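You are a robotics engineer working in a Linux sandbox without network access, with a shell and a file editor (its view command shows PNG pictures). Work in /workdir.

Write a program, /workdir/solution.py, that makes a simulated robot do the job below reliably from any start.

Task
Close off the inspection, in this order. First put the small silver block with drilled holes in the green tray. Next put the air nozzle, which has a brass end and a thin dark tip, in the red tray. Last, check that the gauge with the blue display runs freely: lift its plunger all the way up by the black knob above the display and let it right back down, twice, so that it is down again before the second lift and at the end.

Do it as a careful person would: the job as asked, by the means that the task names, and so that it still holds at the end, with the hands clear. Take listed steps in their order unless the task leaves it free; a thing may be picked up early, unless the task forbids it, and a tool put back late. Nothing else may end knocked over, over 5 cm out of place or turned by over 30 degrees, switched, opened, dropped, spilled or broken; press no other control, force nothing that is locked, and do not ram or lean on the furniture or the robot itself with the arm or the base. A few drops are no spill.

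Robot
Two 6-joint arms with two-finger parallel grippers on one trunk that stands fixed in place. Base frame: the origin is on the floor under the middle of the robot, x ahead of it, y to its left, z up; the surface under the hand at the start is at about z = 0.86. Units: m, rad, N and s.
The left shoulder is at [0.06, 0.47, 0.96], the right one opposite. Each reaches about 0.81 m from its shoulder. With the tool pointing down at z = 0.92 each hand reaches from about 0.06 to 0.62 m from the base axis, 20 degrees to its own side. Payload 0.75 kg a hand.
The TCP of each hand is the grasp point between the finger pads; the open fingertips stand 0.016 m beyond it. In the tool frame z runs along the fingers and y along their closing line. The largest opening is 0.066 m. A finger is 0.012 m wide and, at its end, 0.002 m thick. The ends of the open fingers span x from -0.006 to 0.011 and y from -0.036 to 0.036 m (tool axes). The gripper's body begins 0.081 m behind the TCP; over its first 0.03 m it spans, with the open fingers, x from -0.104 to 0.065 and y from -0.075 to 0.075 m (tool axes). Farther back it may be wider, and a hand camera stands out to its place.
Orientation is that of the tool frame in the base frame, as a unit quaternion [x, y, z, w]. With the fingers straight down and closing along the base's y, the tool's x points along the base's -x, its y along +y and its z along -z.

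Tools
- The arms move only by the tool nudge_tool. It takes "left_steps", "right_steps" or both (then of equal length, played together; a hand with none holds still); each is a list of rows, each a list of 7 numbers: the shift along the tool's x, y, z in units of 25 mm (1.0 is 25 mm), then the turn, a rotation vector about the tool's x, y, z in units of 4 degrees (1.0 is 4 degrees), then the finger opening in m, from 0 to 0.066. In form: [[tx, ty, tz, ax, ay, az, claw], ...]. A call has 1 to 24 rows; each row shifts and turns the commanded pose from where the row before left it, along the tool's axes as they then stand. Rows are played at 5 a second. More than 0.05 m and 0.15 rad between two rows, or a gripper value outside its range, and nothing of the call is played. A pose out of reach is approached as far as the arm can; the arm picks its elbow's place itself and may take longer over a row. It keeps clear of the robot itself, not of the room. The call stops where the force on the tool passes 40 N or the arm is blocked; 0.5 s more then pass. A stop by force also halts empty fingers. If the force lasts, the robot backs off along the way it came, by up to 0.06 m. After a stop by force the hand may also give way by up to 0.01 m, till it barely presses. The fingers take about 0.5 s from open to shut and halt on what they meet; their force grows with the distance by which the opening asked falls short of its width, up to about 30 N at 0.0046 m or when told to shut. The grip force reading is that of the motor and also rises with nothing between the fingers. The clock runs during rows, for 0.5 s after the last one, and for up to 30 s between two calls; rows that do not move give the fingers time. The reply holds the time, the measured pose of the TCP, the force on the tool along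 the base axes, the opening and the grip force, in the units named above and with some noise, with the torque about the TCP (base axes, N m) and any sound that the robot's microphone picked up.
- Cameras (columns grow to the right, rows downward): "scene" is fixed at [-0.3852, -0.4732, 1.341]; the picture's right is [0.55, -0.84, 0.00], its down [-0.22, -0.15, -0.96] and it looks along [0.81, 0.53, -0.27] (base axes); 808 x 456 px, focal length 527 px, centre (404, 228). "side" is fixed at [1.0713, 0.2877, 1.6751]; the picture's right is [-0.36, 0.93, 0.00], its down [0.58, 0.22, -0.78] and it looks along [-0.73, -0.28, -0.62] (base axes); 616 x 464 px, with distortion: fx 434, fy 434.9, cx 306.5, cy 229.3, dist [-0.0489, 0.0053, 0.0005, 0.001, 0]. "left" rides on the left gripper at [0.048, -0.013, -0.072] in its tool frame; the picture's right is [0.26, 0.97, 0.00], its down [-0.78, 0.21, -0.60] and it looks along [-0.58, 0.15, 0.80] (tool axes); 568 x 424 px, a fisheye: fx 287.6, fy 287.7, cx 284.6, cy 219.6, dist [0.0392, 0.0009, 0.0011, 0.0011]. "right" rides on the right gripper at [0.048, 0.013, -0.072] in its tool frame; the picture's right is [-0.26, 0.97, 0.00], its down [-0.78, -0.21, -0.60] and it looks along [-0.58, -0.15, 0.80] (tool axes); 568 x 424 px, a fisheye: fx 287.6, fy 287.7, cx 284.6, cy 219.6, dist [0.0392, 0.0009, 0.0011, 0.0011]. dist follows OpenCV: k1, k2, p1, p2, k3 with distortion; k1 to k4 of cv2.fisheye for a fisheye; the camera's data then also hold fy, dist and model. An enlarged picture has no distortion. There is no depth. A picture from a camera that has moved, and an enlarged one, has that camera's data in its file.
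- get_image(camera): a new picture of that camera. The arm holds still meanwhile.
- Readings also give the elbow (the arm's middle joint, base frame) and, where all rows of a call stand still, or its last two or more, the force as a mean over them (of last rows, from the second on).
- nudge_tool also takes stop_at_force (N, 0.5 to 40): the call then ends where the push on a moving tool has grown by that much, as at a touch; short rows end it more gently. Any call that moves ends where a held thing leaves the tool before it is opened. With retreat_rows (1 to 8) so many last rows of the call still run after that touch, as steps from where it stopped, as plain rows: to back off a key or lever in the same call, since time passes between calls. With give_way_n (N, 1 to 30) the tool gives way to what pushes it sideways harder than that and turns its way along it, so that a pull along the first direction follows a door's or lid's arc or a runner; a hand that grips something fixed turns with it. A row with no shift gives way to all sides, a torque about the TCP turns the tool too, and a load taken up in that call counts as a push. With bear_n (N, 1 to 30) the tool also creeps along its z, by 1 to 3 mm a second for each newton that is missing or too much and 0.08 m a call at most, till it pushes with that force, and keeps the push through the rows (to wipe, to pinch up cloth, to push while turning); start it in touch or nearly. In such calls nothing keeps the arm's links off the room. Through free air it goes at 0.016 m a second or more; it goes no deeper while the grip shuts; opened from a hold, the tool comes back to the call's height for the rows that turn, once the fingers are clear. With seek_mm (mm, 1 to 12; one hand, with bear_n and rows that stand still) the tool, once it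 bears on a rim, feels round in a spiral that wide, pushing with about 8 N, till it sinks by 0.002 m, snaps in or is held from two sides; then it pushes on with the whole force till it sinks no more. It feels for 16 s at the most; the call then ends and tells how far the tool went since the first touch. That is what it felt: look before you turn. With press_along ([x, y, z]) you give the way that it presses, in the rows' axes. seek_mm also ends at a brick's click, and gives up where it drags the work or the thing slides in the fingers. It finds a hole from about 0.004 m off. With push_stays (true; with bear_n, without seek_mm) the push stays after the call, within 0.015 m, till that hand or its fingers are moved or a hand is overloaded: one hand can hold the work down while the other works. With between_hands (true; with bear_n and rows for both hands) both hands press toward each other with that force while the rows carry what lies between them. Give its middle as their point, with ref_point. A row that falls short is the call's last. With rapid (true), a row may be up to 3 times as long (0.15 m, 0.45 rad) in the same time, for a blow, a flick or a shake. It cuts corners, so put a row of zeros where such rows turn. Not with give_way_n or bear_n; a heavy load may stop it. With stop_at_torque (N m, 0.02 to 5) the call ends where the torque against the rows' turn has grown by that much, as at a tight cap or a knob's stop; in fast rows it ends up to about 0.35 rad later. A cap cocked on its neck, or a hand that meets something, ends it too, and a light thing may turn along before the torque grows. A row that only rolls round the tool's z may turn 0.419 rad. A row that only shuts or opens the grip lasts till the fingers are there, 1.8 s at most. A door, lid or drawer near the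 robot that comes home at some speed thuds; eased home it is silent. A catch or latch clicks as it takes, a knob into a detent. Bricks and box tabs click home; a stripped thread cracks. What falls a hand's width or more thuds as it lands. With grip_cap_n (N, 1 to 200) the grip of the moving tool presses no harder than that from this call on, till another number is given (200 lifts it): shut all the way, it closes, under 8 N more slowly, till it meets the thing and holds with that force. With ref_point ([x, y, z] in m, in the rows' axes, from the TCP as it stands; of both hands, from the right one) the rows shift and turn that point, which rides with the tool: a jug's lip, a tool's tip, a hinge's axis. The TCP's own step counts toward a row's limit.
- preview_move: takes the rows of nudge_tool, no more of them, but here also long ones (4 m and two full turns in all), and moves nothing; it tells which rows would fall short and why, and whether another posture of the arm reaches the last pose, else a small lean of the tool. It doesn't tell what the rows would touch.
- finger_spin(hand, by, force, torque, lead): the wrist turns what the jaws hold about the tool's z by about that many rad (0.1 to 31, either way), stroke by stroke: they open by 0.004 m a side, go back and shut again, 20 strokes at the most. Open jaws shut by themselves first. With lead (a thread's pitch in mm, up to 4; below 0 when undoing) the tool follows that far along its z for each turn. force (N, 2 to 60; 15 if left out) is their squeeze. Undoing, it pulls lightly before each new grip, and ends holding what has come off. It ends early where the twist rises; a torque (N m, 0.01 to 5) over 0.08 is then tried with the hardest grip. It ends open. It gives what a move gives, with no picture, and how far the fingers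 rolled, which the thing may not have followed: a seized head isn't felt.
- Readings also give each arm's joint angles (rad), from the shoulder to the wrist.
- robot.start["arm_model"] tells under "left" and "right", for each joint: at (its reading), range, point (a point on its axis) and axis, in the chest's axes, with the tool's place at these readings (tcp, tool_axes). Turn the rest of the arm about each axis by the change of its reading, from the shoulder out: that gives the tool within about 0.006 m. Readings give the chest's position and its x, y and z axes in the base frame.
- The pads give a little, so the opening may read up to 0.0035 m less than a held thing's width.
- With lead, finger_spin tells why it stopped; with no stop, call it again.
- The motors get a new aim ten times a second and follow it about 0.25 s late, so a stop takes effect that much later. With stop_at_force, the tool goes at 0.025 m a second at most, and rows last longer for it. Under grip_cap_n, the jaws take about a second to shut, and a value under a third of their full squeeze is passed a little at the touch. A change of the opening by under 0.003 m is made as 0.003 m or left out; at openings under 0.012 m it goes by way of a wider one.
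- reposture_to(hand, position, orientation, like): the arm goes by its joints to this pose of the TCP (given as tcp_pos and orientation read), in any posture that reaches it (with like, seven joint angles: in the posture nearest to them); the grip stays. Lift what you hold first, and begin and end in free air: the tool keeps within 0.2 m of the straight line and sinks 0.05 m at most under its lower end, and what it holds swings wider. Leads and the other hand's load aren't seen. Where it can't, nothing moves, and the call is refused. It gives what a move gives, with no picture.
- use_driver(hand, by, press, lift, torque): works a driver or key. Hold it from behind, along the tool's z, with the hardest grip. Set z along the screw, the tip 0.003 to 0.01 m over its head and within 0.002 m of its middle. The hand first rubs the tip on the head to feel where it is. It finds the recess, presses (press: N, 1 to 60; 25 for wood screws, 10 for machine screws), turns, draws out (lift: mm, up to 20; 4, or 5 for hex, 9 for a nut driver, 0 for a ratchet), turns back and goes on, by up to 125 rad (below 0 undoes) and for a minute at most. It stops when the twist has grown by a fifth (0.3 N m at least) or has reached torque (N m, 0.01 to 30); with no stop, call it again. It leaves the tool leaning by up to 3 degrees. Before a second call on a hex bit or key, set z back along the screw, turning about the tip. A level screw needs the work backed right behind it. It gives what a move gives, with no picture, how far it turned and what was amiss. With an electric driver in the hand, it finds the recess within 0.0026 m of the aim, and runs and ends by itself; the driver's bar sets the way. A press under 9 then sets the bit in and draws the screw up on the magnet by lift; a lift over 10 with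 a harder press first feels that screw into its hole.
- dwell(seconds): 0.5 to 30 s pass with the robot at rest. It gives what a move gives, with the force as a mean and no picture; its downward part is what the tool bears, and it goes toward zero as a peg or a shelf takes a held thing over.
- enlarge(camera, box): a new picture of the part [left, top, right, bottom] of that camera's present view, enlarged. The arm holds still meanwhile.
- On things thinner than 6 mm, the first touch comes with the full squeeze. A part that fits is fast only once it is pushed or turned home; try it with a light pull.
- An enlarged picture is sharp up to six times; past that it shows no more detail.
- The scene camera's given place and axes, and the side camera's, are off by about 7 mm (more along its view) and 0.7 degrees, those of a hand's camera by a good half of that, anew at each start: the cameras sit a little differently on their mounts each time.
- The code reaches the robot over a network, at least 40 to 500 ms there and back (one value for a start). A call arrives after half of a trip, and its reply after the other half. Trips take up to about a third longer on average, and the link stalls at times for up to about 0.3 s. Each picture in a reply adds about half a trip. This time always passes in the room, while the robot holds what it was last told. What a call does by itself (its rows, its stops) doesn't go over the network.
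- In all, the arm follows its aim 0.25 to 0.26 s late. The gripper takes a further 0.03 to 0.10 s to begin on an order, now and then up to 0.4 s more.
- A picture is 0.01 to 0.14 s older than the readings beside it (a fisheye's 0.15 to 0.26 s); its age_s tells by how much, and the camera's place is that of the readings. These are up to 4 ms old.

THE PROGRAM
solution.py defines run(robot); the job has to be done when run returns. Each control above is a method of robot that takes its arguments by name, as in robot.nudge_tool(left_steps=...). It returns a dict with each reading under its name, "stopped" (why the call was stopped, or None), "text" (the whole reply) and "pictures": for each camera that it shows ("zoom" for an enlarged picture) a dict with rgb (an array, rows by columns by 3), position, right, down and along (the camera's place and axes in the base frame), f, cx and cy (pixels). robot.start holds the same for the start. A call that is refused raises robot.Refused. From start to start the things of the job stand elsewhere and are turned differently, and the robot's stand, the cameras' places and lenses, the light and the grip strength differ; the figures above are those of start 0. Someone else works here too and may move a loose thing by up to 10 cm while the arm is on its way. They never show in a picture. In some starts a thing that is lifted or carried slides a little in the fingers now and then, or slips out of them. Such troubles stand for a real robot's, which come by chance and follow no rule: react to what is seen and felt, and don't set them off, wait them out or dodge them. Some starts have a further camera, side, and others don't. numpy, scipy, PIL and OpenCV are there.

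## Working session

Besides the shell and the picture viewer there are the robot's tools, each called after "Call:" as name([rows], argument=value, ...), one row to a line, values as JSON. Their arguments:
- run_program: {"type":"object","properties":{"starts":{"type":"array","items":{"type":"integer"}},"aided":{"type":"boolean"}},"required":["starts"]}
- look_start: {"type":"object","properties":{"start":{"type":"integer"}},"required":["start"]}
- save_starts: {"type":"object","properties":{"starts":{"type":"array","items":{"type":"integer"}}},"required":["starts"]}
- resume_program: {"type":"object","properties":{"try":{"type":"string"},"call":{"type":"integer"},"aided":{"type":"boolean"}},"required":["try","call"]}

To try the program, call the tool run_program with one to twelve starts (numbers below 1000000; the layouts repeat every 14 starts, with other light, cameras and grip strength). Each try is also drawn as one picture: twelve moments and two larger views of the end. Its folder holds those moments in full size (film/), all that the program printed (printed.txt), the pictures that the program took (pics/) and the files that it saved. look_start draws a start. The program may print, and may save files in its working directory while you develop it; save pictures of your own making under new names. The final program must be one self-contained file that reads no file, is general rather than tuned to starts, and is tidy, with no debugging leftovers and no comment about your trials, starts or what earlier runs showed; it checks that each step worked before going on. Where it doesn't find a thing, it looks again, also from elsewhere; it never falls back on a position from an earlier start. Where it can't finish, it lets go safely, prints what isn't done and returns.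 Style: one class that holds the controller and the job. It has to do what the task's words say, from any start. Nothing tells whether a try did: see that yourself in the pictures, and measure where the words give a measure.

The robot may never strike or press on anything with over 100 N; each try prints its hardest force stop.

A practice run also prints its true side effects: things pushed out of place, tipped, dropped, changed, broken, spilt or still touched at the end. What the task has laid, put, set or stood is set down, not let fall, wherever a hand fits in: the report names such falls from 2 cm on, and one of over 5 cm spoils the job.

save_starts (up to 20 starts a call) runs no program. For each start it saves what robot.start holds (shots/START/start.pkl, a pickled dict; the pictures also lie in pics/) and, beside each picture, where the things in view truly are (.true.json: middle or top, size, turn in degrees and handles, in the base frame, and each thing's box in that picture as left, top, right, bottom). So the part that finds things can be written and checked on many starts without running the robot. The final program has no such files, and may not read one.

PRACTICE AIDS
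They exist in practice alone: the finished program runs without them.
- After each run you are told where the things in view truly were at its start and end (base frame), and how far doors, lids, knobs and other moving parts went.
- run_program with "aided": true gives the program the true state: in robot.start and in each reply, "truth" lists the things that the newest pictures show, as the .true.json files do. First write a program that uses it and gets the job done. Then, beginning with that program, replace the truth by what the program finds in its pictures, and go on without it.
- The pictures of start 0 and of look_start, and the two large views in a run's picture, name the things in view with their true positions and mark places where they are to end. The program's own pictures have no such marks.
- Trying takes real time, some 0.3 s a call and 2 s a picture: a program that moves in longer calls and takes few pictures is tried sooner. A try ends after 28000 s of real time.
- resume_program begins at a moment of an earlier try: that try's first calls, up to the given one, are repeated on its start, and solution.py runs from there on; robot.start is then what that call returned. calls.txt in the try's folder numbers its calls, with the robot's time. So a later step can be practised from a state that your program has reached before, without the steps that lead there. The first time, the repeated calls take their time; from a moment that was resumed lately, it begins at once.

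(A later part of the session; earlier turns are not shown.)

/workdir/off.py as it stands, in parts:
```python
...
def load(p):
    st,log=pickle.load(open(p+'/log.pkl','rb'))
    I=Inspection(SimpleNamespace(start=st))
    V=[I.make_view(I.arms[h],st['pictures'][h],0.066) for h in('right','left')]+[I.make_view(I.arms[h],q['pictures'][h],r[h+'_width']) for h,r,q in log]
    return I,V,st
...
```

Call:
run_program(starts=[310,311,312,313,317,319,320,308,309,314,315,316])

```text
start 310: the program ran to its end; ended at 305 s after 238 calls; force stops 0; side effects: none; picture: runs/016_start310/film.png
truly, at the start (base frame, m): drilled aluminium block middle [0.26, -0.238, 0.866], turned 123.0 degrees; green pass tray middle [0.382, -0.262, 0.875], turned -136.0 degrees; brass air nozzle middle [0.4, -0.087, 0.867], turned -148.0 degrees; red reject tray middle [0.422, 0.098, 0.875], turned -8.0 degrees; gauge plunger middle [0.7, -0.19, 0.985], slid to -0.0 (shut 0.0, open 0.04); parts scale tare button middle [0.514, -0.415, 0.879], slid to -0.0 (shut 0.0, open 0.002); scorched ring middle [0.51, 0.36, 0.863], turned -90.0 degrees; blue rag middle [0.549, -0.544, 0.863], its own corners [[0.49, -0.495, 0.861], [0.489, -0.5, 0.863], [0.491, -0.501, 0.865], [0.494, -0.496, 0.866]], 27% lying open; socket screw middle [0.485, 0.279, 0.865], turned -102.0 degrees; scorched ring middle [0.56, 0.348, 0.863], turned -90.0 degrees; parts scale middle [0.6, -0.36, 0.869], turned -90.0 degrees; socket screw middle [0.572, 0.298, 0.865], turned -21.0 degrees; socket screw middle [0.537, 0.254, 0.865], turned -66.0 degrees; push-in fitting middle [0.67, 0.49, 0.91], turned -90.0 degrees; insulating tape middle [0.52, -0.21, 0.869], turned -90.0 degrees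; spring clip middle [0.55, 0.7, 0.866], turned -92.0 degrees
truly, at the end (base frame, m): drilled aluminium block middle [0.415, -0.193, 0.87], turned 180.0 degrees; green pass tray middle [0.412, -0.194, 0.875], turned -137.0 degrees; brass air nozzle middle [0.425, 0.099, 0.871], turned -51.0 degrees; red reject tray middle [0.424, 0.101, 0.875], turned -8.0 degrees; gauge plunger middle [0.7, -0.19, 0.985], slid to -0.0 (shut 0.0, open 0.04); parts scale tare button middle [0.514, -0.415, 0.879], slid to -0.0 (shut 0.0, open 0.002); scorched ring middle [0.51, 0.36, 0.863], turned -90.0 degrees; blue rag middle [0.549, -0.544, 0.863], its own corners [[0.49, -0.495, 0.861], [0.489, -0.5, 0.863], [0.491, -0.501, 0.865], [0.494, -0.496, 0.866]], 27% lying open; socket screw middle [0.485, 0.279, 0.865], turned -102.0 degrees; scorched ring middle [0.56, 0.348, 0.863], turned -90.0 degrees; parts scale middle [0.6, -0.36, 0.869], turned -90.0 degrees; socket screw middle [0.537, 0.254, 0.865], turned -66.0 degrees; socket screw middle [0.572, 0.298, 0.865], turned -21.0 degrees
truly, parts that move: gauge plunger slides from 0 (shut) to 40 (open) mm: -0 at the start, -0 to 40 on the way, -0 at the end; parts scale tare button slides from 0 (shut) to 2 (open) mm: -0 at the start, -0 to -0 on the way, -0 at the end; throttle knob turns from -90 (shut) to 90 (open) degrees: 90 at the start, 90 to 90 on the way, 90 at the end; hand valve lever turns from -20 (shut) to 20 (open) degrees: -20 at the start, -20 to -20 on the way, -20 at the end; test cylinder rod slides from 0 (shut) to 60 (open) mm: 0 at the start, 0 to 0 on the way, 0 at the end
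The inspection is closed off.

start 311: the program ran to its end; ended at 230 s after 182 calls; force stops 0; side effects: none; picture: runs/016_start311/film.png
truly, at the start (base frame, m): drilled aluminium block middle [0.284, -0.057, 0.866], turned 169.0 degrees; green pass tray middle [0.402, -0.328, 0.875], turned 62.0 degrees; brass air nozzle middle [0.417, -0.123, 0.867], turned -124.0 degrees; red reject tray middle [0.282, 0.06, 0.875], turned -141.0 degrees; gauge plunger middle [0.7, -0.24, 0.985], slid to -0.0 (shut 0.0, open 0.04); parts scale tare button middle [0.514, -0.465, 0.879], slid to -0.0 (shut 0.0, open 0.002); scorched ring middle [0.51, 0.31, 0.863], turned -90.0 degrees; blue rag middle [0.549, -0.594, 0.863], its own corners [[0.49, -0.545, 0.861], [0.489, -0.55, 0.863], [0.491, -0.551, 0.865], [0.494, -0.546, 0.866]], 27% lying open; spring clip middle [0.532, 0.648, 0.866], turned 88.0 degrees; parts scale middle [0.6, -0.41, 0.869], turned -90.0 degrees; insulating tape middle [0.52, -0.26, 0.869], turned -90.0 degrees; socket screw middle [0.485, 0.229, 0.865], turned -102.0 degrees; spring clip middle [0.55, 0.65, 0.866], turned -92.0 degrees; scorched ring middle [0.56, 0.298, 0.863], turned -90.0 degrees; yellow clip tray middle [0.55, 0.67, 0.875], turned -90.0 degrees; spring clip middle [0.568, 0.648, 0.866], turned -87.0 degrees
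truly, at the end (base frame, m): drilled aluminium block middle [0.403, -0.329, 0.87], turned -161.0 degrees; green pass tray middle [0.402, -0.328, 0.875], turned 62.0 degrees; brass air nozzle middle [0.286, 0.059, 0.871], turned -5.0 degrees; red reject tray middle [0.282, 0.056, 0.875], turned -141.0 degrees; gauge plunger middle [0.7, -0.24, 0.985], slid to -0.0 (shut 0.0, open 0.04); parts scale tare button middle [0.514, -0.465, 0.879], slid to -0.0 (shut 0.0, open 0.002); scorched ring middle [0.51, 0.31, 0.863], turned -90.0 degrees; spring clip middle [0.532, 0.648, 0.866], turned 88.0 degrees; blue rag middle [0.549, -0.594, 0.863], its own corners [[0.49, -0.545, 0.861], [0.489, -0.55, 0.863], [0.491, -0.551, 0.865], [0.494, -0.546, 0.866]], 27% lying open; socket screw middle [0.485, 0.229, 0.865], turned -102.0 degrees; spring clip middle [0.55, 0.65, 0.866], turned -92.0 degrees; scorched ring middle [0.56, 0.298, 0.863], turned -90.0 degrees; insulating tape middle [0.52, -0.26, 0.869], turned -90.0 degrees; parts scale middle [0.6, -0.41, 0.869], turned -90.0 degrees; yellow clip tray middle [0.55, 0.67, 0.875], turned -90.0 degrees; spring clip middle [0.568, 0.648, 0.866], turned -87.0 degrees
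truly, parts that move: gauge plunger slides from 0 (shut) to 40 (open) mm: -0 at the start, -0 to 40 on the way, -0 at the end; parts scale tare button slides from 0 (shut) to 2 (open) mm: -0 at the start, -0 to -0 on the way, -0 at the end; throttle knob turns from -90 (shut) to 90 (open) degrees: 90 at the start, 90 to 90 on the way, 90 at the end; test cylinder rod slides from 0 (shut) to 60 (open) mm: 0 at the start, 0 to 0 on the way, 0 at the end; hand valve lever turns from -20 (shut) to 20 (open) degrees: -20 at the start, -20 to -20 on the way, -20 at the end
The inspection is closed off.

start 312: the program ran to its end; ended at 230 s after 161 calls; force stops 0; side effects: none; picture: runs/016_start312/film.png
truly, at the start (base frame, m): drilled aluminium block middle [0.316, -0.057, 0.866], turned 103.0 degrees; green pass tray middle [0.267, -0.28, 0.875], turned 119.0 degrees; brass air nozzle middle [0.422, -0.118, 0.867], turned 62.0 degrees; red reject tray middle [0.252, 0.076, 0.875], turned 72.0 degrees; gauge plunger middle [0.7, -0.19, 0.985], slid to -0.0 (shut 0.0, open 0.04); parts scale tare button middle [0.514, -0.415, 0.879], slid to -0.0 (shut 0.0, open 0.002); scorched ring middle [0.51, 0.36, 0.863], turned -90.0 degrees; blue rag middle [0.549, -0.544, 0.863], its own corners [[0.49, -0.495, 0.861], [0.489, -0.5, 0.863], [0.491, -0.501, 0.865], [0.494, -0.496, 0.866]], 27% lying open; socket screw middle [0.485, 0.279, 0.865], turned -102.0 degrees; scorched ring middle [0.56, 0.348, 0.863], turned -90.0 degrees; parts scale middle [0.6, -0.36, 0.869], turned -90.0 degrees; socket screw middle [0.537, 0.254, 0.865], turned -66.0 degrees; socket screw middle [0.572, 0.298, 0.865], turned -21.0 degrees; push-in fitting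 middle [0.67, 0.49, 0.91], turned -90.0 degrees; insulating tape middle [0.52, -0.21, 0.869], turned -90.0 degrees
truly, at the end (base frame, m): drilled aluminium block middle [0.268, -0.282, 0.87], turned 162.0 degrees; green pass tray middle [0.266, -0.28, 0.875], turned 119.0 degrees; brass air nozzle middle [0.256, 0.073, 0.871], turned 30.0 degrees; red reject tray middle [0.252, 0.076, 0.875], turned 72.0 degrees; gauge plunger middle [0.7, -0.19, 0.985], slid to -0.0 (shut 0.0, open 0.04); parts scale tare button middle [0.514, -0.415, 0.879], slid to -0.0 (shut 0.0, open 0.002); scorched ring middle [0.51, 0.36, 0.863], turned -90.0 degrees; socket screw middle [0.485, 0.279, 0.865], turned -102.0 degrees; blue rag middle [0.549, -0.544, 0.863], its own corners [[0.49, -0.495, 0.861], [0.489, -0.5, 0.863], [0.491, -0.501, 0.865], [0.494, -0.496, 0.866]], 27% lying open; scorched ring middle [0.56, 0.348, 0.863], turned -90.0 degrees; socket screw middle [0.537, 0.254, 0.865], turned -66.0 degrees; socket screw middle [0.572, 0.298, 0.865], turned -21.0 degrees; parts scale middle [0.6, -0.36, 0.869], turned -90.0 degrees; push-in fitting middle [0.67, 0.49, 0.91], turned -90.0 degrees; insulating tape middle [0.52, -0.21, 0.869], turned -90.0 degrees
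truly, parts that move: gauge plunger slides from 0 (shut) to 40 (open) mm: -0 at the start, -0 to 40 on the way, -0 at the end; parts scale tare button slides from 0 (shut) to 2 (open) mm: -0 at the start, -0 to -0 on the way, -0 at the end; throttle knob turns from -90 (shut) to 90 (open) degrees: 90 at the start, 90 to 90 on the way, 90 at the end; test cylinder rod slides from 0 (shut) to 60 (open) mm: 0 at the start, 0 to 0 on the way, 0 at the end; hand valve lever turns from -20 (shut) to 20 (open) degrees: -20 at the start, -20 to -20 on the way, -20 at the end
The inspection is closed off.

start 313: the program ran to its end; ended at 207 s after 173 calls; force stops 0; side effects: none; picture: runs/016_start313/film.png
truly, at the start (base frame, m): drilled aluminium block middle [0.223, -0.194, 0.866], turned -179.0 degrees; green pass tray middle [0.317, -0.486, 0.875], turned 52.0 degrees; brass air nozzle middle [0.375, -0.153, 0.867], turned 12.0 degrees; red reject tray middle [0.319, 0.041, 0.875], turned 75.0 degrees; gauge plunger middle [0.7, -0.29, 0.985], slid to -0.0 (shut 0.0, open 0.04); parts scale tare button middle [0.514, -0.515, 0.879], slid to -0.0 (shut 0.0, open 0.002); spring clip middle [0.515, 0.596, 0.866], turned -85.0 degrees; spring clip middle [0.532, 0.598, 0.866], turned 88.0 degrees; insulating tape middle [0.52, -0.31, 0.869], turned -90.0 degrees; spring clip middle [0.514, 0.645, 0.866], turned 91.0 degrees; spring clip middle [0.55, 0.6, 0.866], turned -92.0 degrees; yellow clip tray middle [0.55, 0.62, 0.875], turned -90.0 degrees; spring clip middle [0.532, 0.645, 0.866], turned -89.0 degrees; parts scale middle [0.6, -0.46, 0.869], turned -90.0 degrees; scorched ring middle [0.51, 0.26, 0.863], turned -90.0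 degrees; spring clip middle [0.568, 0.598, 0.866], turned -87.0 degrees
truly, at the end (base frame, m): drilled aluminium block middle [0.317, -0.481, 0.87], turned -171.0 degrees; green pass tray middle [0.315, -0.481, 0.875], turned 52.0 degrees; brass air nozzle middle [0.322, 0.04, 0.871], turned 34.0 degrees; red reject tray middle [0.32, 0.043, 0.875], turned 75.0 degrees; gauge plunger middle [0.7, -0.29, 0.985], slid to -0.0 (shut 0.0, open 0.04); parts scale tare button middle [0.514, -0.515, 0.879], slid to -0.0 (shut 0.0, open 0.002); spring clip middle [0.515, 0.596, 0.866], turned -85.0 degrees; spring clip middle [0.532, 0.598, 0.866], turned 88.0 degrees; spring clip middle [0.514, 0.645, 0.866], turned 91.0 degrees; insulating tape middle [0.52, -0.31, 0.869], turned -90.0 degrees; spring clip middle [0.55, 0.6, 0.866], turned -92.0 degrees; yellow clip tray middle [0.55, 0.62, 0.875], turned -90.0 degrees; spring clip middle [0.532, 0.645, 0.866], turned -89.0 degrees; scorched ring middle [0.51, 0.26, 0.863], turned -90.0 degrees; spring clip middle [0.568, 0.598, 0.866], turned -87.0 degrees; parts scale middle [0.6, -0.46, 0.869], turned -90.0 degrees
truly, parts that move: gauge plunger slides from 0 (shut) to 40 (open) mm: -0 at the start, -0 to 40 on the way, -0 at the end; parts scale tare button slides from 0 (shut) to 2 (open) mm: -0 at the start, -0 to -0 on the way, -0 at the end; throttle knob turns from -90 (shut) to 90 (open) degrees: 90 at the start, 90 to 90 on the way, 90 at the end; test cylinder rod slides from 0 (shut) to 60 (open) mm: 0 at the start, 0 to 0 on the way, 0 at the end; hand valve lever turns from -20 (shut) to 20 (open) degrees: -20 at the start, -20 to -20 on the way, -20 at the end
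The inspection is closed off.

start 317: the program ran to its end; ended at 271 s after 236 calls; force stops 1, the hardest at 40 N; side effects: none; picture: runs/016_start317/film.png
truly, at the start (base frame, m): drilled aluminium block middle [0.299, -0.174, 0.866], turned -123.0 degrees; green pass tray middle [0.353, -0.341, 0.875], turned -156.0 degrees; brass air nozzle middle [0.38, -0.169, 0.867], turned -134.0 degrees; red reject tray middle [0.359, 0.092, 0.875], turned -156.0 degrees; gauge plunger middle [0.7, -0.24, 0.985], slid to -0.0 (shut 0.0, open 0.04); parts scale tare button middle [0.514, -0.465, 0.879], slid to -0.0 (shut 0.0, open 0.002); scorched ring middle [0.51, 0.31, 0.863], turned -90.0 degrees; blue rag middle [0.549, -0.594, 0.863], its own corners [[0.49, -0.545, 0.861], [0.489, -0.55, 0.863], [0.491, -0.551, 0.865], [0.494, -0.546, 0.866]], 27% lying open; spring clip middle [0.532, 0.648, 0.866], turned 88.0 degrees; parts scale middle [0.6, -0.41, 0.869], turned -90.0 degrees; insulating tape middle [0.52, -0.26, 0.869], turned -90.0 degrees; socket screw middle [0.485, 0.229, 0.865], turned -102.0 degrees; spring clip middle [0.55, 0.65, 0.866], turned -92.0 degrees; scorched ring middle [0.56, 0.298, 0.863], turned -90.0 degrees; yellow clip tray middle [0.55, 0.67, 0.875], turned -90.0 degrees; spring clip middle [0.568, 0.648, 0.866], turned -87.0 degrees
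truly, at the end (base frame, m): drilled aluminium block middle [0.353, -0.341, 0.87], turned -114.0 degrees; green pass tray middle [0.353, -0.341, 0.875], turned -156.0 degrees; brass air nozzle middle [0.361, 0.092, 0.871], turned -19.0 degrees; red reject tray middle [0.359, 0.092, 0.875], turned -156.0 degrees; gauge plunger middle [0.7, -0.24, 0.985], slid to -0.0 (shut 0.0, open 0.04); parts scale tare button middle [0.514, -0.465, 0.879], slid to -0.0 (shut 0.0, open 0.002); scorched ring middle [0.51, 0.31, 0.863], turned -90.0 degrees; blue rag middle [0.549, -0.594, 0.863], its own corners [[0.49, -0.545, 0.861], [0.489, -0.55, 0.863], [0.491, -0.551, 0.865], [0.494, -0.546, 0.866]], 27% lying open; socket screw middle [0.485, 0.229, 0.865], turned -102.0 degrees; parts scale middle [0.6, -0.41, 0.869], turned -90.0 degrees; insulating tape middle [0.52, -0.26, 0.869], turned -90.0 degrees; scorched ring middle [0.56, 0.298, 0.863], turned -90.0 degrees; yellow clip tray middle [0.55, 0.67, 0.875], turned -90.0 degrees; spring clip middle [0.532, 0.695, 0.866], turned -89.0 degrees; push-in fitting middle [0.67, 0.44, 0.91], turned -90.0 degrees
truly, parts that move: gauge plunger slides from 0 (shut) to 40 (open) mm: -0 at the start, -0 to 40 on the way, -0 at the end; parts scale tare button slides from 0 (shut) to 2 (open) mm: -0 at the start, -0 to -0 on the way, -0 at the end; throttle knob turns from -90 (shut) to 90 (open) degrees: 90 at the start, 90 to 90 on the way, 90 at the end; test cylinder rod slides from 0 (shut) to 60 (open) mm: 0 at the start, 0 to 0 on the way, 0 at the end; hand valve lever turns from -20 (shut) to 20 (open) degrees: -20 at the start, -20 to -20 on the way, -20 at the end
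The inspection is closed off.

start 319: the program ran to its end; ended at 321 s after 232 calls; force stops 1, the hardest at 40 N; side effects: none; picture: runs/016_start319/film.png
truly, at the start (base frame, m): drilled aluminium block middle [0.224, -0.177, 0.866], turned 129.0 degrees; green pass tray middle [0.383, -0.269, 0.875], turned 119.0 degrees; brass air nozzle middle [0.394, -0.099, 0.867], turned -15.0 degrees; red reject tray middle [0.394, 0.162, 0.875], turned 32.0 degrees; gauge plunger middle [0.7, -0.19, 0.985], slid to -0.0 (shut 0.0, open 0.04); parts scale tare button middle [0.514, -0.415, 0.879], slid to -0.0 (shut 0.0, open 0.002); scorched ring middle [0.51, 0.36, 0.863], turned -90.0 degrees; blue rag middle [0.549, -0.544, 0.863], its own corners [[0.49, -0.495, 0.861], [0.489, -0.5, 0.863], [0.491, -0.501, 0.865], [0.494, -0.496, 0.866]], 27% lying open; socket screw middle [0.485, 0.279, 0.865], turned -102.0 degrees; scorched ring middle [0.56, 0.348, 0.863], turned -90.0 degrees; parts scale middle [0.6, -0.36, 0.869], turned -90.0 degrees; socket screw middle [0.572, 0.298, 0.865], turned -21.0 degrees; socket screw middle [0.537, 0.254, 0.865], turned -66.0 degrees; push-in fitting middle [0.67, 0.49, 0.91], turned -90.0 degrees; insulating tape middle [0.52, -0.21, 0.869], turned -90.0 degrees
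truly, at the end (base frame, m): drilled aluminium block middle [0.38, -0.27, 0.87], turned 161.0 degrees; green pass tray middle [0.38, -0.266, 0.875], turned 119.0 degrees; brass air nozzle middle [0.394, 0.168, 0.871], turned 76.0 degrees; red reject tray middle [0.394, 0.161, 0.875], turned 32.0 degrees; gauge plunger middle [0.7, -0.19, 0.985], slid to -0.0 (shut 0.0, open 0.04); parts scale tare button middle [0.514, -0.415, 0.879], slid to -0.0 (shut 0.0, open 0.002); scorched ring middle [0.51, 0.36, 0.863], turned -90.0 degrees; blue rag middle [0.549, -0.544, 0.863], its own corners [[0.49, -0.495, 0.861], [0.489, -0.5, 0.863], [0.491, -0.501, 0.865], [0.494, -0.496, 0.866]], 27% lying open; socket screw middle [0.485, 0.279, 0.865], turned -102.0 degrees; scorched ring middle [0.56, 0.348, 0.863], turned -90.0 degrees; parts scale middle [0.6, -0.36, 0.869], turned -90.0 degrees; socket screw middle [0.537, 0.254, 0.865], turned -66.0 degrees; socket screw middle [0.572, 0.298, 0.865], turned -21.0 degrees
truly, parts that move: gauge plunger slides from 0 (shut) to 40 (open) mm: -0 at the start, -0 to 40 on the way, -0 at the end; parts scale tare button slides from 0 (shut) to 2 (open) mm: -0 at the start, -0 to -0 on the way, -0 at the end; throttle knob turns from -90 (shut) to 90 (open) degrees: 90 at the start, 90 to 90 on the way, 90 at the end; test cylinder rod slides from 0 (shut) to 60 (open) mm: 0 at the start, 0 to 0 on the way, 0 at the end; hand valve lever turns from -20 (shut) to 20 (open) degrees: -20 at the start, -20 to -20 on the way, -20 at the end
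The inspection is closed off.

start 320: the program ran to its end; ended at 249 s after 168 calls; force stops 0; side effects: none; picture: runs/016_start320/film.png
truly, at the start (base frame, m): drilled aluminium block middle [0.421, -0.207, 0.866], turned 166.0 degrees; green pass tray middle [0.331, -0.346, 0.875], turned -103.0 degrees; brass air nozzle middle [0.381, -0.144, 0.867], turned 3.0 degrees; red reject tray middle [0.309, 0.051, 0.875], turned 58.0 degrees; gauge plunger middle [0.7, -0.24, 0.985], slid to -0.0 (shut 0.0, open 0.04); parts scale tare button middle [0.514, -0.465, 0.879], slid to -0.0 (shut 0.0, open 0.002); scorched ring middle [0.51, 0.31, 0.863], turned -90.0 degrees; spring clip middle [0.515, 0.646, 0.866], turned -85.0 degrees; blue rag middle [0.549, -0.594, 0.863], its own corners [[0.49, -0.545, 0.861], [0.489, -0.55, 0.863], [0.491, -0.551, 0.865], [0.494, -0.546, 0.866]], 27% lying open; spring clip middle [0.532, 0.648, 0.866], turned 88.0 degrees; insulating tape middle [0.52, -0.26, 0.869], turned -90.0 degrees; parts scale middle [0.6, -0.41, 0.869], turned -90.0 degrees; socket screw middle [0.485, 0.229, 0.865], turned -102.0 degrees; spring clip middle [0.55, 0.65, 0.866], turned -92.0 degrees; scorched ring middle [0.56, 0.298, 0.863], turned -90.0 degrees; yellow clip tray middle [0.55, 0.67, 0.875], turned -90.0 degrees
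truly, at the end (base frame, m): drilled aluminium block middle [0.329, -0.344, 0.87], turned -146.0 degrees; green pass tray middle [0.327, -0.342, 0.875], turned -103.0 degrees; brass air nozzle middle [0.312, 0.048, 0.871], turned 16.0 degrees; red reject tray middle [0.309, 0.051, 0.875], turned 58.0 degrees; gauge plunger middle [0.7, -0.24, 0.985], slid to -0.0 (shut 0.0, open 0.04); parts scale tare button middle [0.514, -0.465, 0.879], slid to -0.0 (shut 0.0, open 0.002); scorched ring middle [0.51, 0.31, 0.863], turned -90.0 degrees; spring clip middle [0.515, 0.646, 0.866], turned -85.0 degrees; spring clip middle [0.532, 0.648, 0.866], turned 88.0 degrees; blue rag middle [0.549, -0.594, 0.863], its own corners [[0.49, -0.545, 0.861], [0.489, -0.55, 0.863], [0.491, -0.551, 0.865], [0.494, -0.546, 0.866]], 27% lying open; socket screw middle [0.485, 0.229, 0.865], turned -102.0 degrees; spring clip middle [0.55, 0.65, 0.866], turned -92.0 degrees; scorched ring middle [0.56, 0.298, 0.863], turned -90.0 degrees; parts scale middle [0.6, -0.41, 0.869], turned -90.0 degrees; yellow clip tray middle [0.55, 0.67, 0.875], turned -90.0 degrees; insulating tape middle [0.52, -0.26, 0.869], turned -90.0 degrees
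truly, parts that move: gauge plunger slides from 0 (shut) to 40 (open) mm: -0 at the start, -0 to 40 on the way, -0 at the end; parts scale tare button slides from 0 (shut) to 2 (open) mm: -0 at the start, -0 to -0 on the way, -0 at the end; throttle knob turns from -90 (shut) to 90 (open) degrees: 90 at the start, 90 to 90 on the way, 90 at the end; test cylinder rod slides from 0 (shut) to 60 (open) mm: 0 at the start, 0 to 0 on the way, 0 at the end; hand valve lever turns from -20 (shut) to 20 (open) degrees: -20 at the start, -20 to -20 on the way, -20 at the end
The inspection is closed off.

start 308: the program ran to its end; ended at 269 s after 230 calls; force stops 0; side effects: none; picture: runs/016_start308/film.png
truly, at the start (base frame, m): drilled aluminium block middle [0.297, -0.226, 0.866], turned 103.0 degrees; green pass tray middle [0.419, -0.267, 0.875], turned 178.0 degrees; brass air nozzle middle [0.337, -0.122, 0.867], turned 92.0 degrees; red reject tray middle [0.34, 0.121, 0.875], turned 24.0 degrees; gauge plunger middle [0.7, -0.19, 0.985], slid to -0.0 (shut 0.0, open 0.04); parts scale tare button middle [0.514, -0.415, 0.879], slid to -0.0 (shut 0.0, open 0.002); scorched ring middle [0.51, 0.36, 0.863], turned -90.0 degrees; blue rag middle [0.549, -0.544, 0.863], its own corners [[0.49, -0.495, 0.861], [0.489, -0.5, 0.863], [0.491, -0.501, 0.865], [0.494, -0.496, 0.866]], 27% lying open; socket screw middle [0.485, 0.279, 0.865], turned -102.0 degrees; scorched ring middle [0.56, 0.348, 0.863], turned -90.0 degrees; parts scale middle [0.6, -0.36, 0.869], turned -90.0 degrees; socket screw middle [0.572, 0.298, 0.865], turned -21.0 degrees; socket screw middle [0.537, 0.254, 0.865], turned -66.0 degrees; spring clip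 middle [0.532, 0.698, 0.866], turned 88.0 degrees; push-in fitting middle [0.67, 0.49, 0.91], turned -90.0 degrees; insulating tape middle [0.52, -0.21, 0.869], turned -90.0 degrees
truly, at the end (base frame, m): drilled aluminium block middle [0.419, -0.268, 0.87], turned 135.0 degrees; green pass tray middle [0.419, -0.267, 0.875], turned 177.0 degrees; brass air nozzle middle [0.342, 0.127, 0.871], turned -19.0 degrees; red reject tray middle [0.339, 0.129, 0.875], turned 23.0 degrees; gauge plunger middle [0.7, -0.19, 0.985], slid to -0.0 (shut 0.0, open 0.04); parts scale tare button middle [0.514, -0.415, 0.879], slid to -0.0 (shut 0.0, open 0.002); scorched ring middle [0.51, 0.36, 0.863], turned -90.0 degrees; socket screw middle [0.485, 0.279, 0.865], turned -102.0 degrees; blue rag middle [0.549, -0.544, 0.863], its own corners [[0.49, -0.495, 0.861], [0.489, -0.5, 0.863], [0.491, -0.501, 0.865], [0.494, -0.496, 0.866]], 27% lying open; scorched ring middle [0.56, 0.348, 0.863], turned -90.0 degrees; socket screw middle [0.537, 0.254, 0.865], turned -66.0 degrees; socket screw middle [0.572, 0.298, 0.865], turned -21.0 degrees; parts scale middle [0.6, -0.36, 0.869], turned -90.0 degrees
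truly, parts that move: gauge plunger slides from 0 (shut) to 40 (open) mm: -0 at the start, -0 to 40 on the way, -0 at the end; parts scale tare button slides from 0 (shut) to 2 (open) mm: -0 at the start, -0 to -0 on the way, -0 at the end; throttle knob turns from -90 (shut) to 90 (open) degrees: 90 at the start, 90 to 90 on the way, 90 at the end; test cylinder rod slides from 0 (shut) to 60 (open) mm: 0 at the start, 0 to 0 on the way, 0 at the end; hand valve lever turns from -20 (shut) to 20 (open) degrees: -20 at the start, -20 to -20 on the way, -20 at the end
The inspection is closed off.

start 309: the program ran to its end; ended at 410 s after 271 calls; force stops 0; side effects: none; picture: runs/016_start309/film.png
truly, at the start (base frame, m): drilled aluminium block middle [0.234, -0.223, 0.866], turned 57.0 degrees; green pass tray middle [0.395, -0.328, 0.875], turned -99.0 degrees; brass air nozzle middle [0.259, -0.108, 0.867], turned 120.0 degrees; red reject tray middle [0.393, 0.161, 0.875], turned 101.0 degrees; gauge plunger middle [0.7, -0.19, 0.985], slid to -0.0 (shut 0.0, open 0.04); parts scale tare button middle [0.514, -0.415, 0.879], slid to -0.0 (shut 0.0, open 0.002); scorched ring middle [0.51, 0.36, 0.863], turned -90.0 degrees; blue rag middle [0.549, -0.544, 0.863], its own corners [[0.49, -0.495, 0.861], [0.489, -0.5, 0.863], [0.491, -0.501, 0.865], [0.494, -0.496, 0.866]], 27% lying open; socket screw middle [0.485, 0.279, 0.865], turned -102.0 degrees; scorched ring middle [0.56, 0.348, 0.863], turned -90.0 degrees; parts scale middle [0.6, -0.36, 0.869], turned -90.0 degrees; socket screw middle [0.572, 0.298, 0.865], turned -21.0 degrees; socket screw middle [0.537, 0.254, 0.865], turned -66.0 degrees; spring clip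 middle [0.532, 0.698, 0.866], turned 88.0 degrees; push-in fitting middle [0.67, 0.49, 0.91], turned -90.0 degrees; insulating tape middle [0.52, -0.21, 0.869], turned -90.0 degrees
truly, at the end (base frame, m): drilled aluminium block middle [0.392, -0.33, 0.87], turned 38.0 degrees; green pass tray middle [0.392, -0.33, 0.875], turned -99.0 degrees; brass air nozzle middle [0.391, 0.16, 0.871], turned -36.0 degrees; red reject tray middle [0.392, 0.162, 0.875], turned 101.0 degrees; gauge plunger middle [0.7, -0.19, 0.985], slid to -0.0 (shut 0.0, open 0.04); parts scale tare button middle [0.514, -0.415, 0.879], slid to -0.0 (shut 0.0, open 0.002); scorched ring middle [0.51, 0.36, 0.863], turned -90.0 degrees; socket screw middle [0.485, 0.279, 0.865], turned -102.0 degrees; blue rag middle [0.549, -0.544, 0.863], its own corners [[0.49, -0.495, 0.861], [0.489, -0.5, 0.863], [0.491, -0.501, 0.865], [0.494, -0.496, 0.866]], 27% lying open; scorched ring middle [0.56, 0.348, 0.863], turned -90.0 degrees; socket screw middle [0.537, 0.254, 0.865], turned -66.0 degrees; socket screw middle [0.572, 0.298, 0.865], turned -21.0 degrees; parts scale middle [0.6, -0.36, 0.869], turned -90.0 degrees; push-in fitting middle [0.67, 0.49, 0.91], turned -90.0 degrees
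truly, parts that move: gauge plunger slides from 0 (shut) to 40 (open) mm: -0 at the start, -0 to 40 on the way, -0 at the end; parts scale tare button slides from 0 (shut) to 2 (open) mm: -0 at the start, -0 to -0 on the way, -0 at the end; throttle knob turns from -90 (shut) to 90 (open) degrees: 90 at the start, 90 to 90 on the way, 90 at the end; test cylinder rod slides from 0 (shut) to 60 (open) mm: 0 at the start, 0 to 0 on the way, 0 at the end; hand valve lever turns from -20 (shut) to 20 (open) degrees: -20 at the start, -20 to -20 on the way, -20 at the end
The inspection is closed off.

start 314: the program ran to its end; ended at 334 s after 226 calls; force stops 0; side effects: none; picture: runs/016_start314/film.png
truly, at the start (base frame, m): drilled aluminium block middle [0.261, -0.036, 0.866], turned -38.0 degrees; green pass tray middle [0.372, -0.288, 0.875], turned 104.0 degrees; brass air nozzle middle [0.365, -0.112, 0.867], turned -34.0 degrees; red reject tray middle [0.363, 0.18, 0.875], turned -3.0 degrees; gauge plunger middle [0.7, -0.19, 0.985], slid to -0.0 (shut 0.0, open 0.04); parts scale tare button middle [0.514, -0.415, 0.879], slid to -0.0 (shut 0.0, open 0.002); scorched ring middle [0.51, 0.36, 0.863], turned -90.0 degrees; blue rag middle [0.549, -0.544, 0.863], its own corners [[0.49, -0.495, 0.861], [0.489, -0.5, 0.863], [0.491, -0.501, 0.865], [0.494, -0.496, 0.866]], 27% lying open; socket screw middle [0.485, 0.279, 0.865], turned -102.0 degrees; scorched ring middle [0.56, 0.348, 0.863], turned -90.0 degrees; parts scale middle [0.6, -0.36, 0.869], turned -90.0 degrees; socket screw middle [0.572, 0.298, 0.865], turned -21.0 degrees; socket screw middle [0.537, 0.254, 0.865], turned -66.0 degrees; spring clip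 middle [0.532, 0.698, 0.866], turned 88.0 degrees; push-in fitting middle [0.67, 0.49, 0.91], turned -90.0 degrees; insulating tape middle [0.52, -0.21, 0.869], turned -90.0 degrees
truly, at the end (base frame, m): drilled aluminium block middle [0.367, -0.295, 0.87], turned -34.0 degrees; green pass tray middle [0.366, -0.295, 0.875], turned 104.0 degrees; brass air nozzle middle [0.363, 0.178, 0.871], turned -44.0 degrees; red reject tray middle [0.359, 0.177, 0.875], turned -2.0 degrees; gauge plunger middle [0.7, -0.19, 0.985], slid to -0.0 (shut 0.0, open 0.04); parts scale tare button middle [0.514, -0.415, 0.879], slid to -0.0 (shut 0.0, open 0.002); scorched ring middle [0.51, 0.36, 0.863], turned -90.0 degrees; socket screw middle [0.485, 0.279, 0.865], turned -102.0 degrees; blue rag middle [0.549, -0.544, 0.863], its own corners [[0.49, -0.495, 0.861], [0.489, -0.5, 0.863], [0.491, -0.501, 0.865], [0.494, -0.496, 0.866]], 27% lying open; scorched ring middle [0.56, 0.348, 0.863], turned -90.0 degrees; parts scale middle [0.6, -0.36, 0.869], turned -90.0 degrees; socket screw middle [0.537, 0.254, 0.865], turned -66.0 degrees; socket screw middle [0.572, 0.298, 0.865], turned -21.0 degrees
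truly, parts that move: gauge plunger slides from 0 (shut) to 40 (open) mm: -0 at the start, -0 to 40 on the way, -0 at the end; parts scale tare button slides from 0 (shut) to 2 (open) mm: -0 at the start, -0 to -0 on the way, -0 at the end; throttle knob turns from -90 (shut) to 90 (open) degrees: 90 at the start, 90 to 90 on the way, 90 at the end; test cylinder rod slides from 0 (shut) to 60 (open) mm: 0 at the start, 0 to 0 on the way, 0 at the end; hand valve lever turns from -20 (shut) to 20 (open) degrees: -20 at the start, -20 to -20 on the way, -20 at the end
The inspection is closed off.

start 315: the program ran to its end; ended at 322 s after 281 calls; force stops 0; side effects: none; picture: runs/016_start315/film.png
truly, at the start (base frame, m): drilled aluminium block middle [0.234, -0.002, 0.866], turned 175.0 degrees; green pass tray middle [0.268, -0.342, 0.875], turned -70.0 degrees; brass air nozzle middle [0.44, -0.155, 0.867], turned 83.0 degrees; red reject tray middle [0.295, 0.143, 0.875], turned 119.0 degrees; gauge plunger middle [0.7, -0.19, 0.985], slid to -0.0 (shut 0.0, open 0.04); parts scale tare button middle [0.514, -0.415, 0.879], slid to -0.0 (shut 0.0, open 0.002); scorched ring middle [0.51, 0.36, 0.863], turned -90.0 degrees; blue rag middle [0.549, -0.544, 0.863], its own corners [[0.49, -0.495, 0.861], [0.489, -0.5, 0.863], [0.491, -0.501, 0.865], [0.494, -0.496, 0.866]], 27% lying open; socket screw middle [0.485, 0.279, 0.865], turned -102.0 degrees; scorched ring middle [0.56, 0.348, 0.863], turned -90.0 degrees; parts scale middle [0.6, -0.36, 0.869], turned -90.0 degrees; spring clip middle [0.515, 0.696, 0.866], turned -85.0 degrees; socket screw middle [0.537, 0.254, 0.865], turned -66.0 degrees; socket screw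 middle [0.572, 0.298, 0.865], turned -21.0 degrees; spring clip middle [0.532, 0.698, 0.866], turned 88.0 degrees; push-in fitting middle [0.67, 0.49, 0.91], turned -90.0 degrees
truly, at the end (base frame, m): drilled aluminium block middle [0.268, -0.344, 0.87], turned 153.0 degrees; green pass tray middle [0.268, -0.343, 0.875], turned -70.0 degrees; brass air nozzle middle [0.295, 0.149, 0.871], turned -19.0 degrees; red reject tray middle [0.294, 0.149, 0.875], turned 119.0 degrees; gauge plunger middle [0.7, -0.19, 0.985], slid to -0.0 (shut 0.0, open 0.04); parts scale tare button middle [0.514, -0.415, 0.879], slid to -0.0 (shut 0.0, open 0.002); scorched ring middle [0.51, 0.36, 0.863], turned -90.0 degrees; blue rag middle [0.549, -0.544, 0.863], its own corners [[0.49, -0.495, 0.861], [0.489, -0.5, 0.863], [0.491, -0.501, 0.865], [0.494, -0.496, 0.866]], 27% lying open; socket screw middle [0.485, 0.279, 0.865], turned -102.0 degrees; scorched ring middle [0.56, 0.348, 0.863], turned -90.0 degrees; spring clip middle [0.515, 0.696, 0.866], turned -85.0 degrees; parts scale middle [0.6, -0.36, 0.869], turned -90.0 degrees; spring clip middle [0.532, 0.698, 0.866], turned 88.0 degrees; socket screw middle [0.572, 0.298, 0.865], turned -21.0 degrees; socket screw middle [0.537, 0.254, 0.865], turned -66.0 degrees; push-in fitting middle [0.67, 0.49, 0.91], turned -90.0 degrees
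truly, parts that move: gauge plunger slides from 0 (shut) to 40 (open) mm: -0 at the start, -0 to 40 on the way, -0 at the end; parts scale tare button slides from 0 (shut) to 2 (open) mm: -0 at the start, -0 to -0 on the way, -0 at the end; throttle knob turns from -90 (shut) to 90 (open) degrees: 90 at the start, 90 to 90 on the way, 90 at the end; test cylinder rod slides from 0 (shut) to 60 (open) mm: 0 at the start, 0 to 0 on the way, 0 at the end; hand valve lever turns from -20 (shut) to 20 (open) degrees: -20 at the start, -20 to -20 on the way, -20 at the end
The inspection is closed off.

start 316: the program ran to its end; ended at 262 s after 198 calls; force stops 1, the hardest at 40 N; side effects: none; picture: runs/016_start316/film.png
truly, at the start (base frame, m): drilled aluminium block middle [0.347, -0.072, 0.866], turned -164.0 degrees; green pass tray middle [0.289, -0.248, 0.875], turned 20.0 degrees; brass air nozzle middle [0.285, 0.013, 0.867], turned 131.0 degrees; red reject tray middle [0.365, 0.165, 0.875], turned -179.0 degrees; gauge plunger middle [0.7, -0.19, 0.985], slid to -0.0 (shut 0.0, open 0.04); parts scale tare button middle [0.514, -0.415, 0.879], slid to -0.0 (shut 0.0, open 0.002); scorched ring middle [0.51, 0.36, 0.863], turned -90.0 degrees; blue rag middle [0.549, -0.544, 0.863], its own corners [[0.49, -0.495, 0.861], [0.489, -0.5, 0.863], [0.491, -0.501, 0.865], [0.494, -0.496, 0.866]], 27% lying open; socket screw middle [0.485, 0.279, 0.865], turned -102.0 degrees; scorched ring middle [0.56, 0.348, 0.863], turned -90.0 degrees; parts scale middle [0.6, -0.36, 0.869], turned -90.0 degrees; socket screw middle [0.572, 0.298, 0.865], turned -21.0 degrees; socket screw middle [0.537, 0.254, 0.865], turned -66.0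 degrees; spring clip middle [0.532, 0.698, 0.866], turned 88.0 degrees; push-in fitting middle [0.67, 0.49, 0.91], turned -90.0 degrees; insulating tape middle [0.52, -0.21, 0.869], turned -90.0 degrees
truly, at the end (base frame, m): drilled aluminium block middle [0.29, -0.247, 0.87], turned -117.0 degrees; green pass tray middle [0.289, -0.248, 0.875], turned 20.0 degrees; brass air nozzle middle [0.357, 0.167, 0.871], turned 137.0 degrees; red reject tray middle [0.365, 0.165, 0.875], turned -179.0 degrees; gauge plunger middle [0.7, -0.19, 0.985], slid to -0.0 (shut 0.0, open 0.04); parts scale tare button middle [0.514, -0.415, 0.879], slid to -0.0 (shut 0.0, open 0.002); scorched ring middle [0.51, 0.36, 0.863], turned -90.0 degrees; socket screw middle [0.485, 0.279, 0.865], turned -102.0 degrees; blue rag middle [0.549, -0.544, 0.863], its own corners [[0.49, -0.495, 0.861], [0.489, -0.5, 0.863], [0.491, -0.501, 0.865], [0.494, -0.496, 0.866]], 27% lying open; scorched ring middle [0.56, 0.348, 0.863], turned -90.0 degrees; socket screw middle [0.572, 0.298, 0.865], turned -21.0 degrees; socket screw middle [0.537, 0.254, 0.865], turned -66.0 degrees; parts scale middle [0.6, -0.36, 0.869], turned -90.0 degrees
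truly, parts that move: gauge plunger slides from 0 (shut) to 40 (open) mm: -0 at the start, -0 to 40 on the way, -0 at the end; parts scale tare button slides from 0 (shut) to 2 (open) mm: -0 at the start, -0 to -0 on the way, -0 at the end; throttle knob turns from -90 (shut) to 90 (open) degrees: 90 at the start, 90 to 90 on the way, 90 at the end; test cylinder rod slides from 0 (shut) to 60 (open) mm: 0 at the start, 0 to 0 on the way, 0 at the end; hand valve lever turns from -20 (shut) to 20 (open) degrees: -20 at the start, -20 to -20 on the way, -20 at the end
The inspection is closed off.
```

```bash
cd /workdir; ls runs/016_start310 runs/016_start310/pics | head -60; sed -n '1,3p;40,44p' runs/016_start310/calls.txt | cut -c1-400; grep -il "left the\|held thing" runs/016*/calls.txt
```

```text
runs/016_start310:
calls.txt
film
film.png
pics
printed.txt
solution.py

runs/016_start310/pics:
000_left.json
000_left.png
000_right.json
000_right.png
000_scene.json
000_scene.png
000_side.json
000_side.png
003_right.json
003_right.png
007_right.json
007_right.png
010_right.json
010_right.png
014_right.json
014_right.png
018_right.json
018_right.png
024_right.json
024_right.png
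045_right.json
045_right.png
051_right.json
051_right.png
069_right.json
069_right.png
072_right.json
072_right.png
076_right.json
076_right.png
082_right.json
082_right.png
118_right.json
118_right.png
123_left.json
123_left.png
126_left.json
126_left.png
130_left.json
130_left.png
133_left.json
133_left.png
137_left.json
137_left.png
141_left.json
141_left.png
144_left.json
144_left.png
150_left.json
150_left.png
170_left.json
1 2.3 s nudge_tool
2 3.3 s nudge_tool
3 3.5 s get_image
40 52.4 s nudge_tool
41 53.4 s nudge_tool
42 53.5 s get_image
43 54.7 s nudge_tool
44 55.8 s nudge_tool
```

View /workdir/runs/016_start310/film.png

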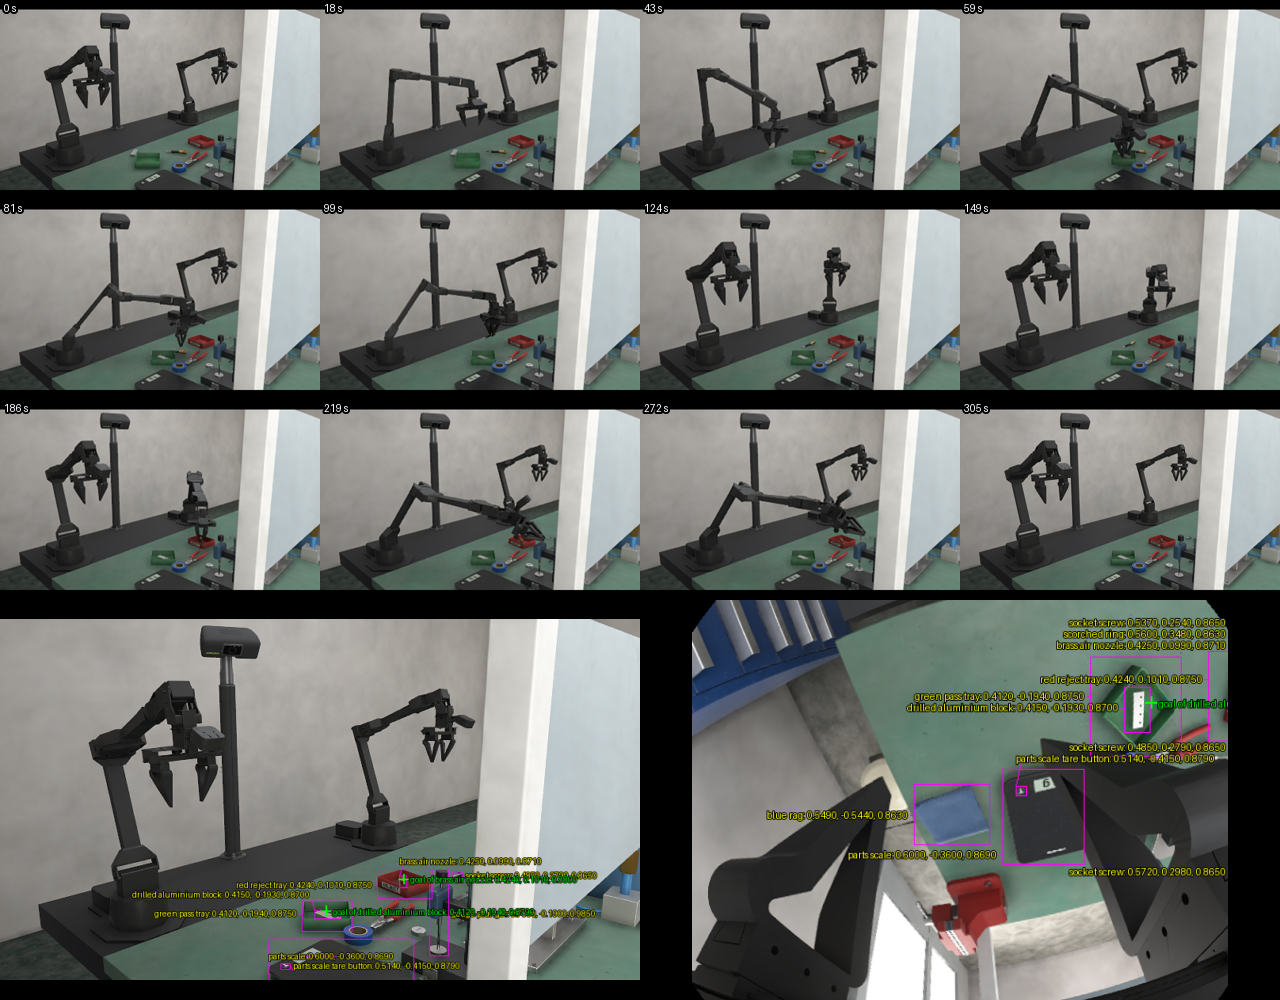

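```bash
cd /workdir; cat > mp.py <<'EOF'
import sys,glob,os,cv2,numpy as np
# mp.py run cols width [call numbers] -> v/a.png
run,cols,w=sys.argv[1],int(sys.argv[2]),int(sys.argv[3])
T={int(l.split()[0]):l.split()[1] for l in open(run+'/calls.txt')}
fs=[f for f in sorted(glob.glob(run+'/pics/*.png')) if not os.path.basename(f).startswith('000')]
if len(sys.argv)>4:
    a,b=int(sys.argv[4]),int(sys.argv[5]); fs=fs[a:b]
ims=[]
for f in fs:
    im=cv2.imread(f); im=cv2.resize(im,(w,w*424//568),interpolation=cv2.INTER_AREA)
    cv2.putText(im,os.path.basename(f)[:-4],(5,16),0,.5,(0,255,255),1); ims.append(im)
while len(ims)%cols: ims.append(0*ims[0])
cv2.imwrite(sys.argv[6] if len(sys.argv)>6 else 'v/a.png',np.vstack([np.hstack(ims[i:i+cols]) for i in range(0,len(ims),cols)]))
EOF
for r in runs/016*; do echo $r $(python3 - $r <<'EOF'
import sys,glob,json,os
fs=[f for f in sorted(glob.glob(sys.argv[1]+'/pics/*.json')) if not os.path.basename(f).startswith('000')]
g=[f for f in fs if json.load(open(f))['position'][0]>0.53]
print('pics',len(fs),'at gauge',[os.path.basename(f)[:3] for f in g])
EOF
); done
python3 mp.py runs/016_start310 4 300 4 8 v/a.png; python3 mp.py runs/016_start309 6 220 5 29 v/b.png;  python3 mp.py runs/016_start315 6 220 5 29 v/c.png
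```

```text
runs/016_start308 pics 26 at gauge ['188', '226', '263']
runs/016_start309 pics 31 at gauge ['237', '274', '311']
runs/016_start310 pics 27 at gauge ['236', '273']
runs/016_start311 pics 17 at gauge ['129', '170', '212']
runs/016_start312 pics 16 at gauge ['117', '153', '190']
runs/016_start313 pics 16 at gauge ['120', '162', '202']
runs/016_start314 pics 27 at gauge ['189', '192', '228', '262']
runs/016_start315 pics 36 at gauge ['250', '284', '317']
runs/016_start316 pics 24 at gauge ['148', '191', '230']
runs/016_start317 pics 26 at gauge ['228', '269']
runs/016_start319 pics 26 at gauge ['192', '227', '268']
runs/016_start320 pics 16 at gauge ['120', '162', '200']
```

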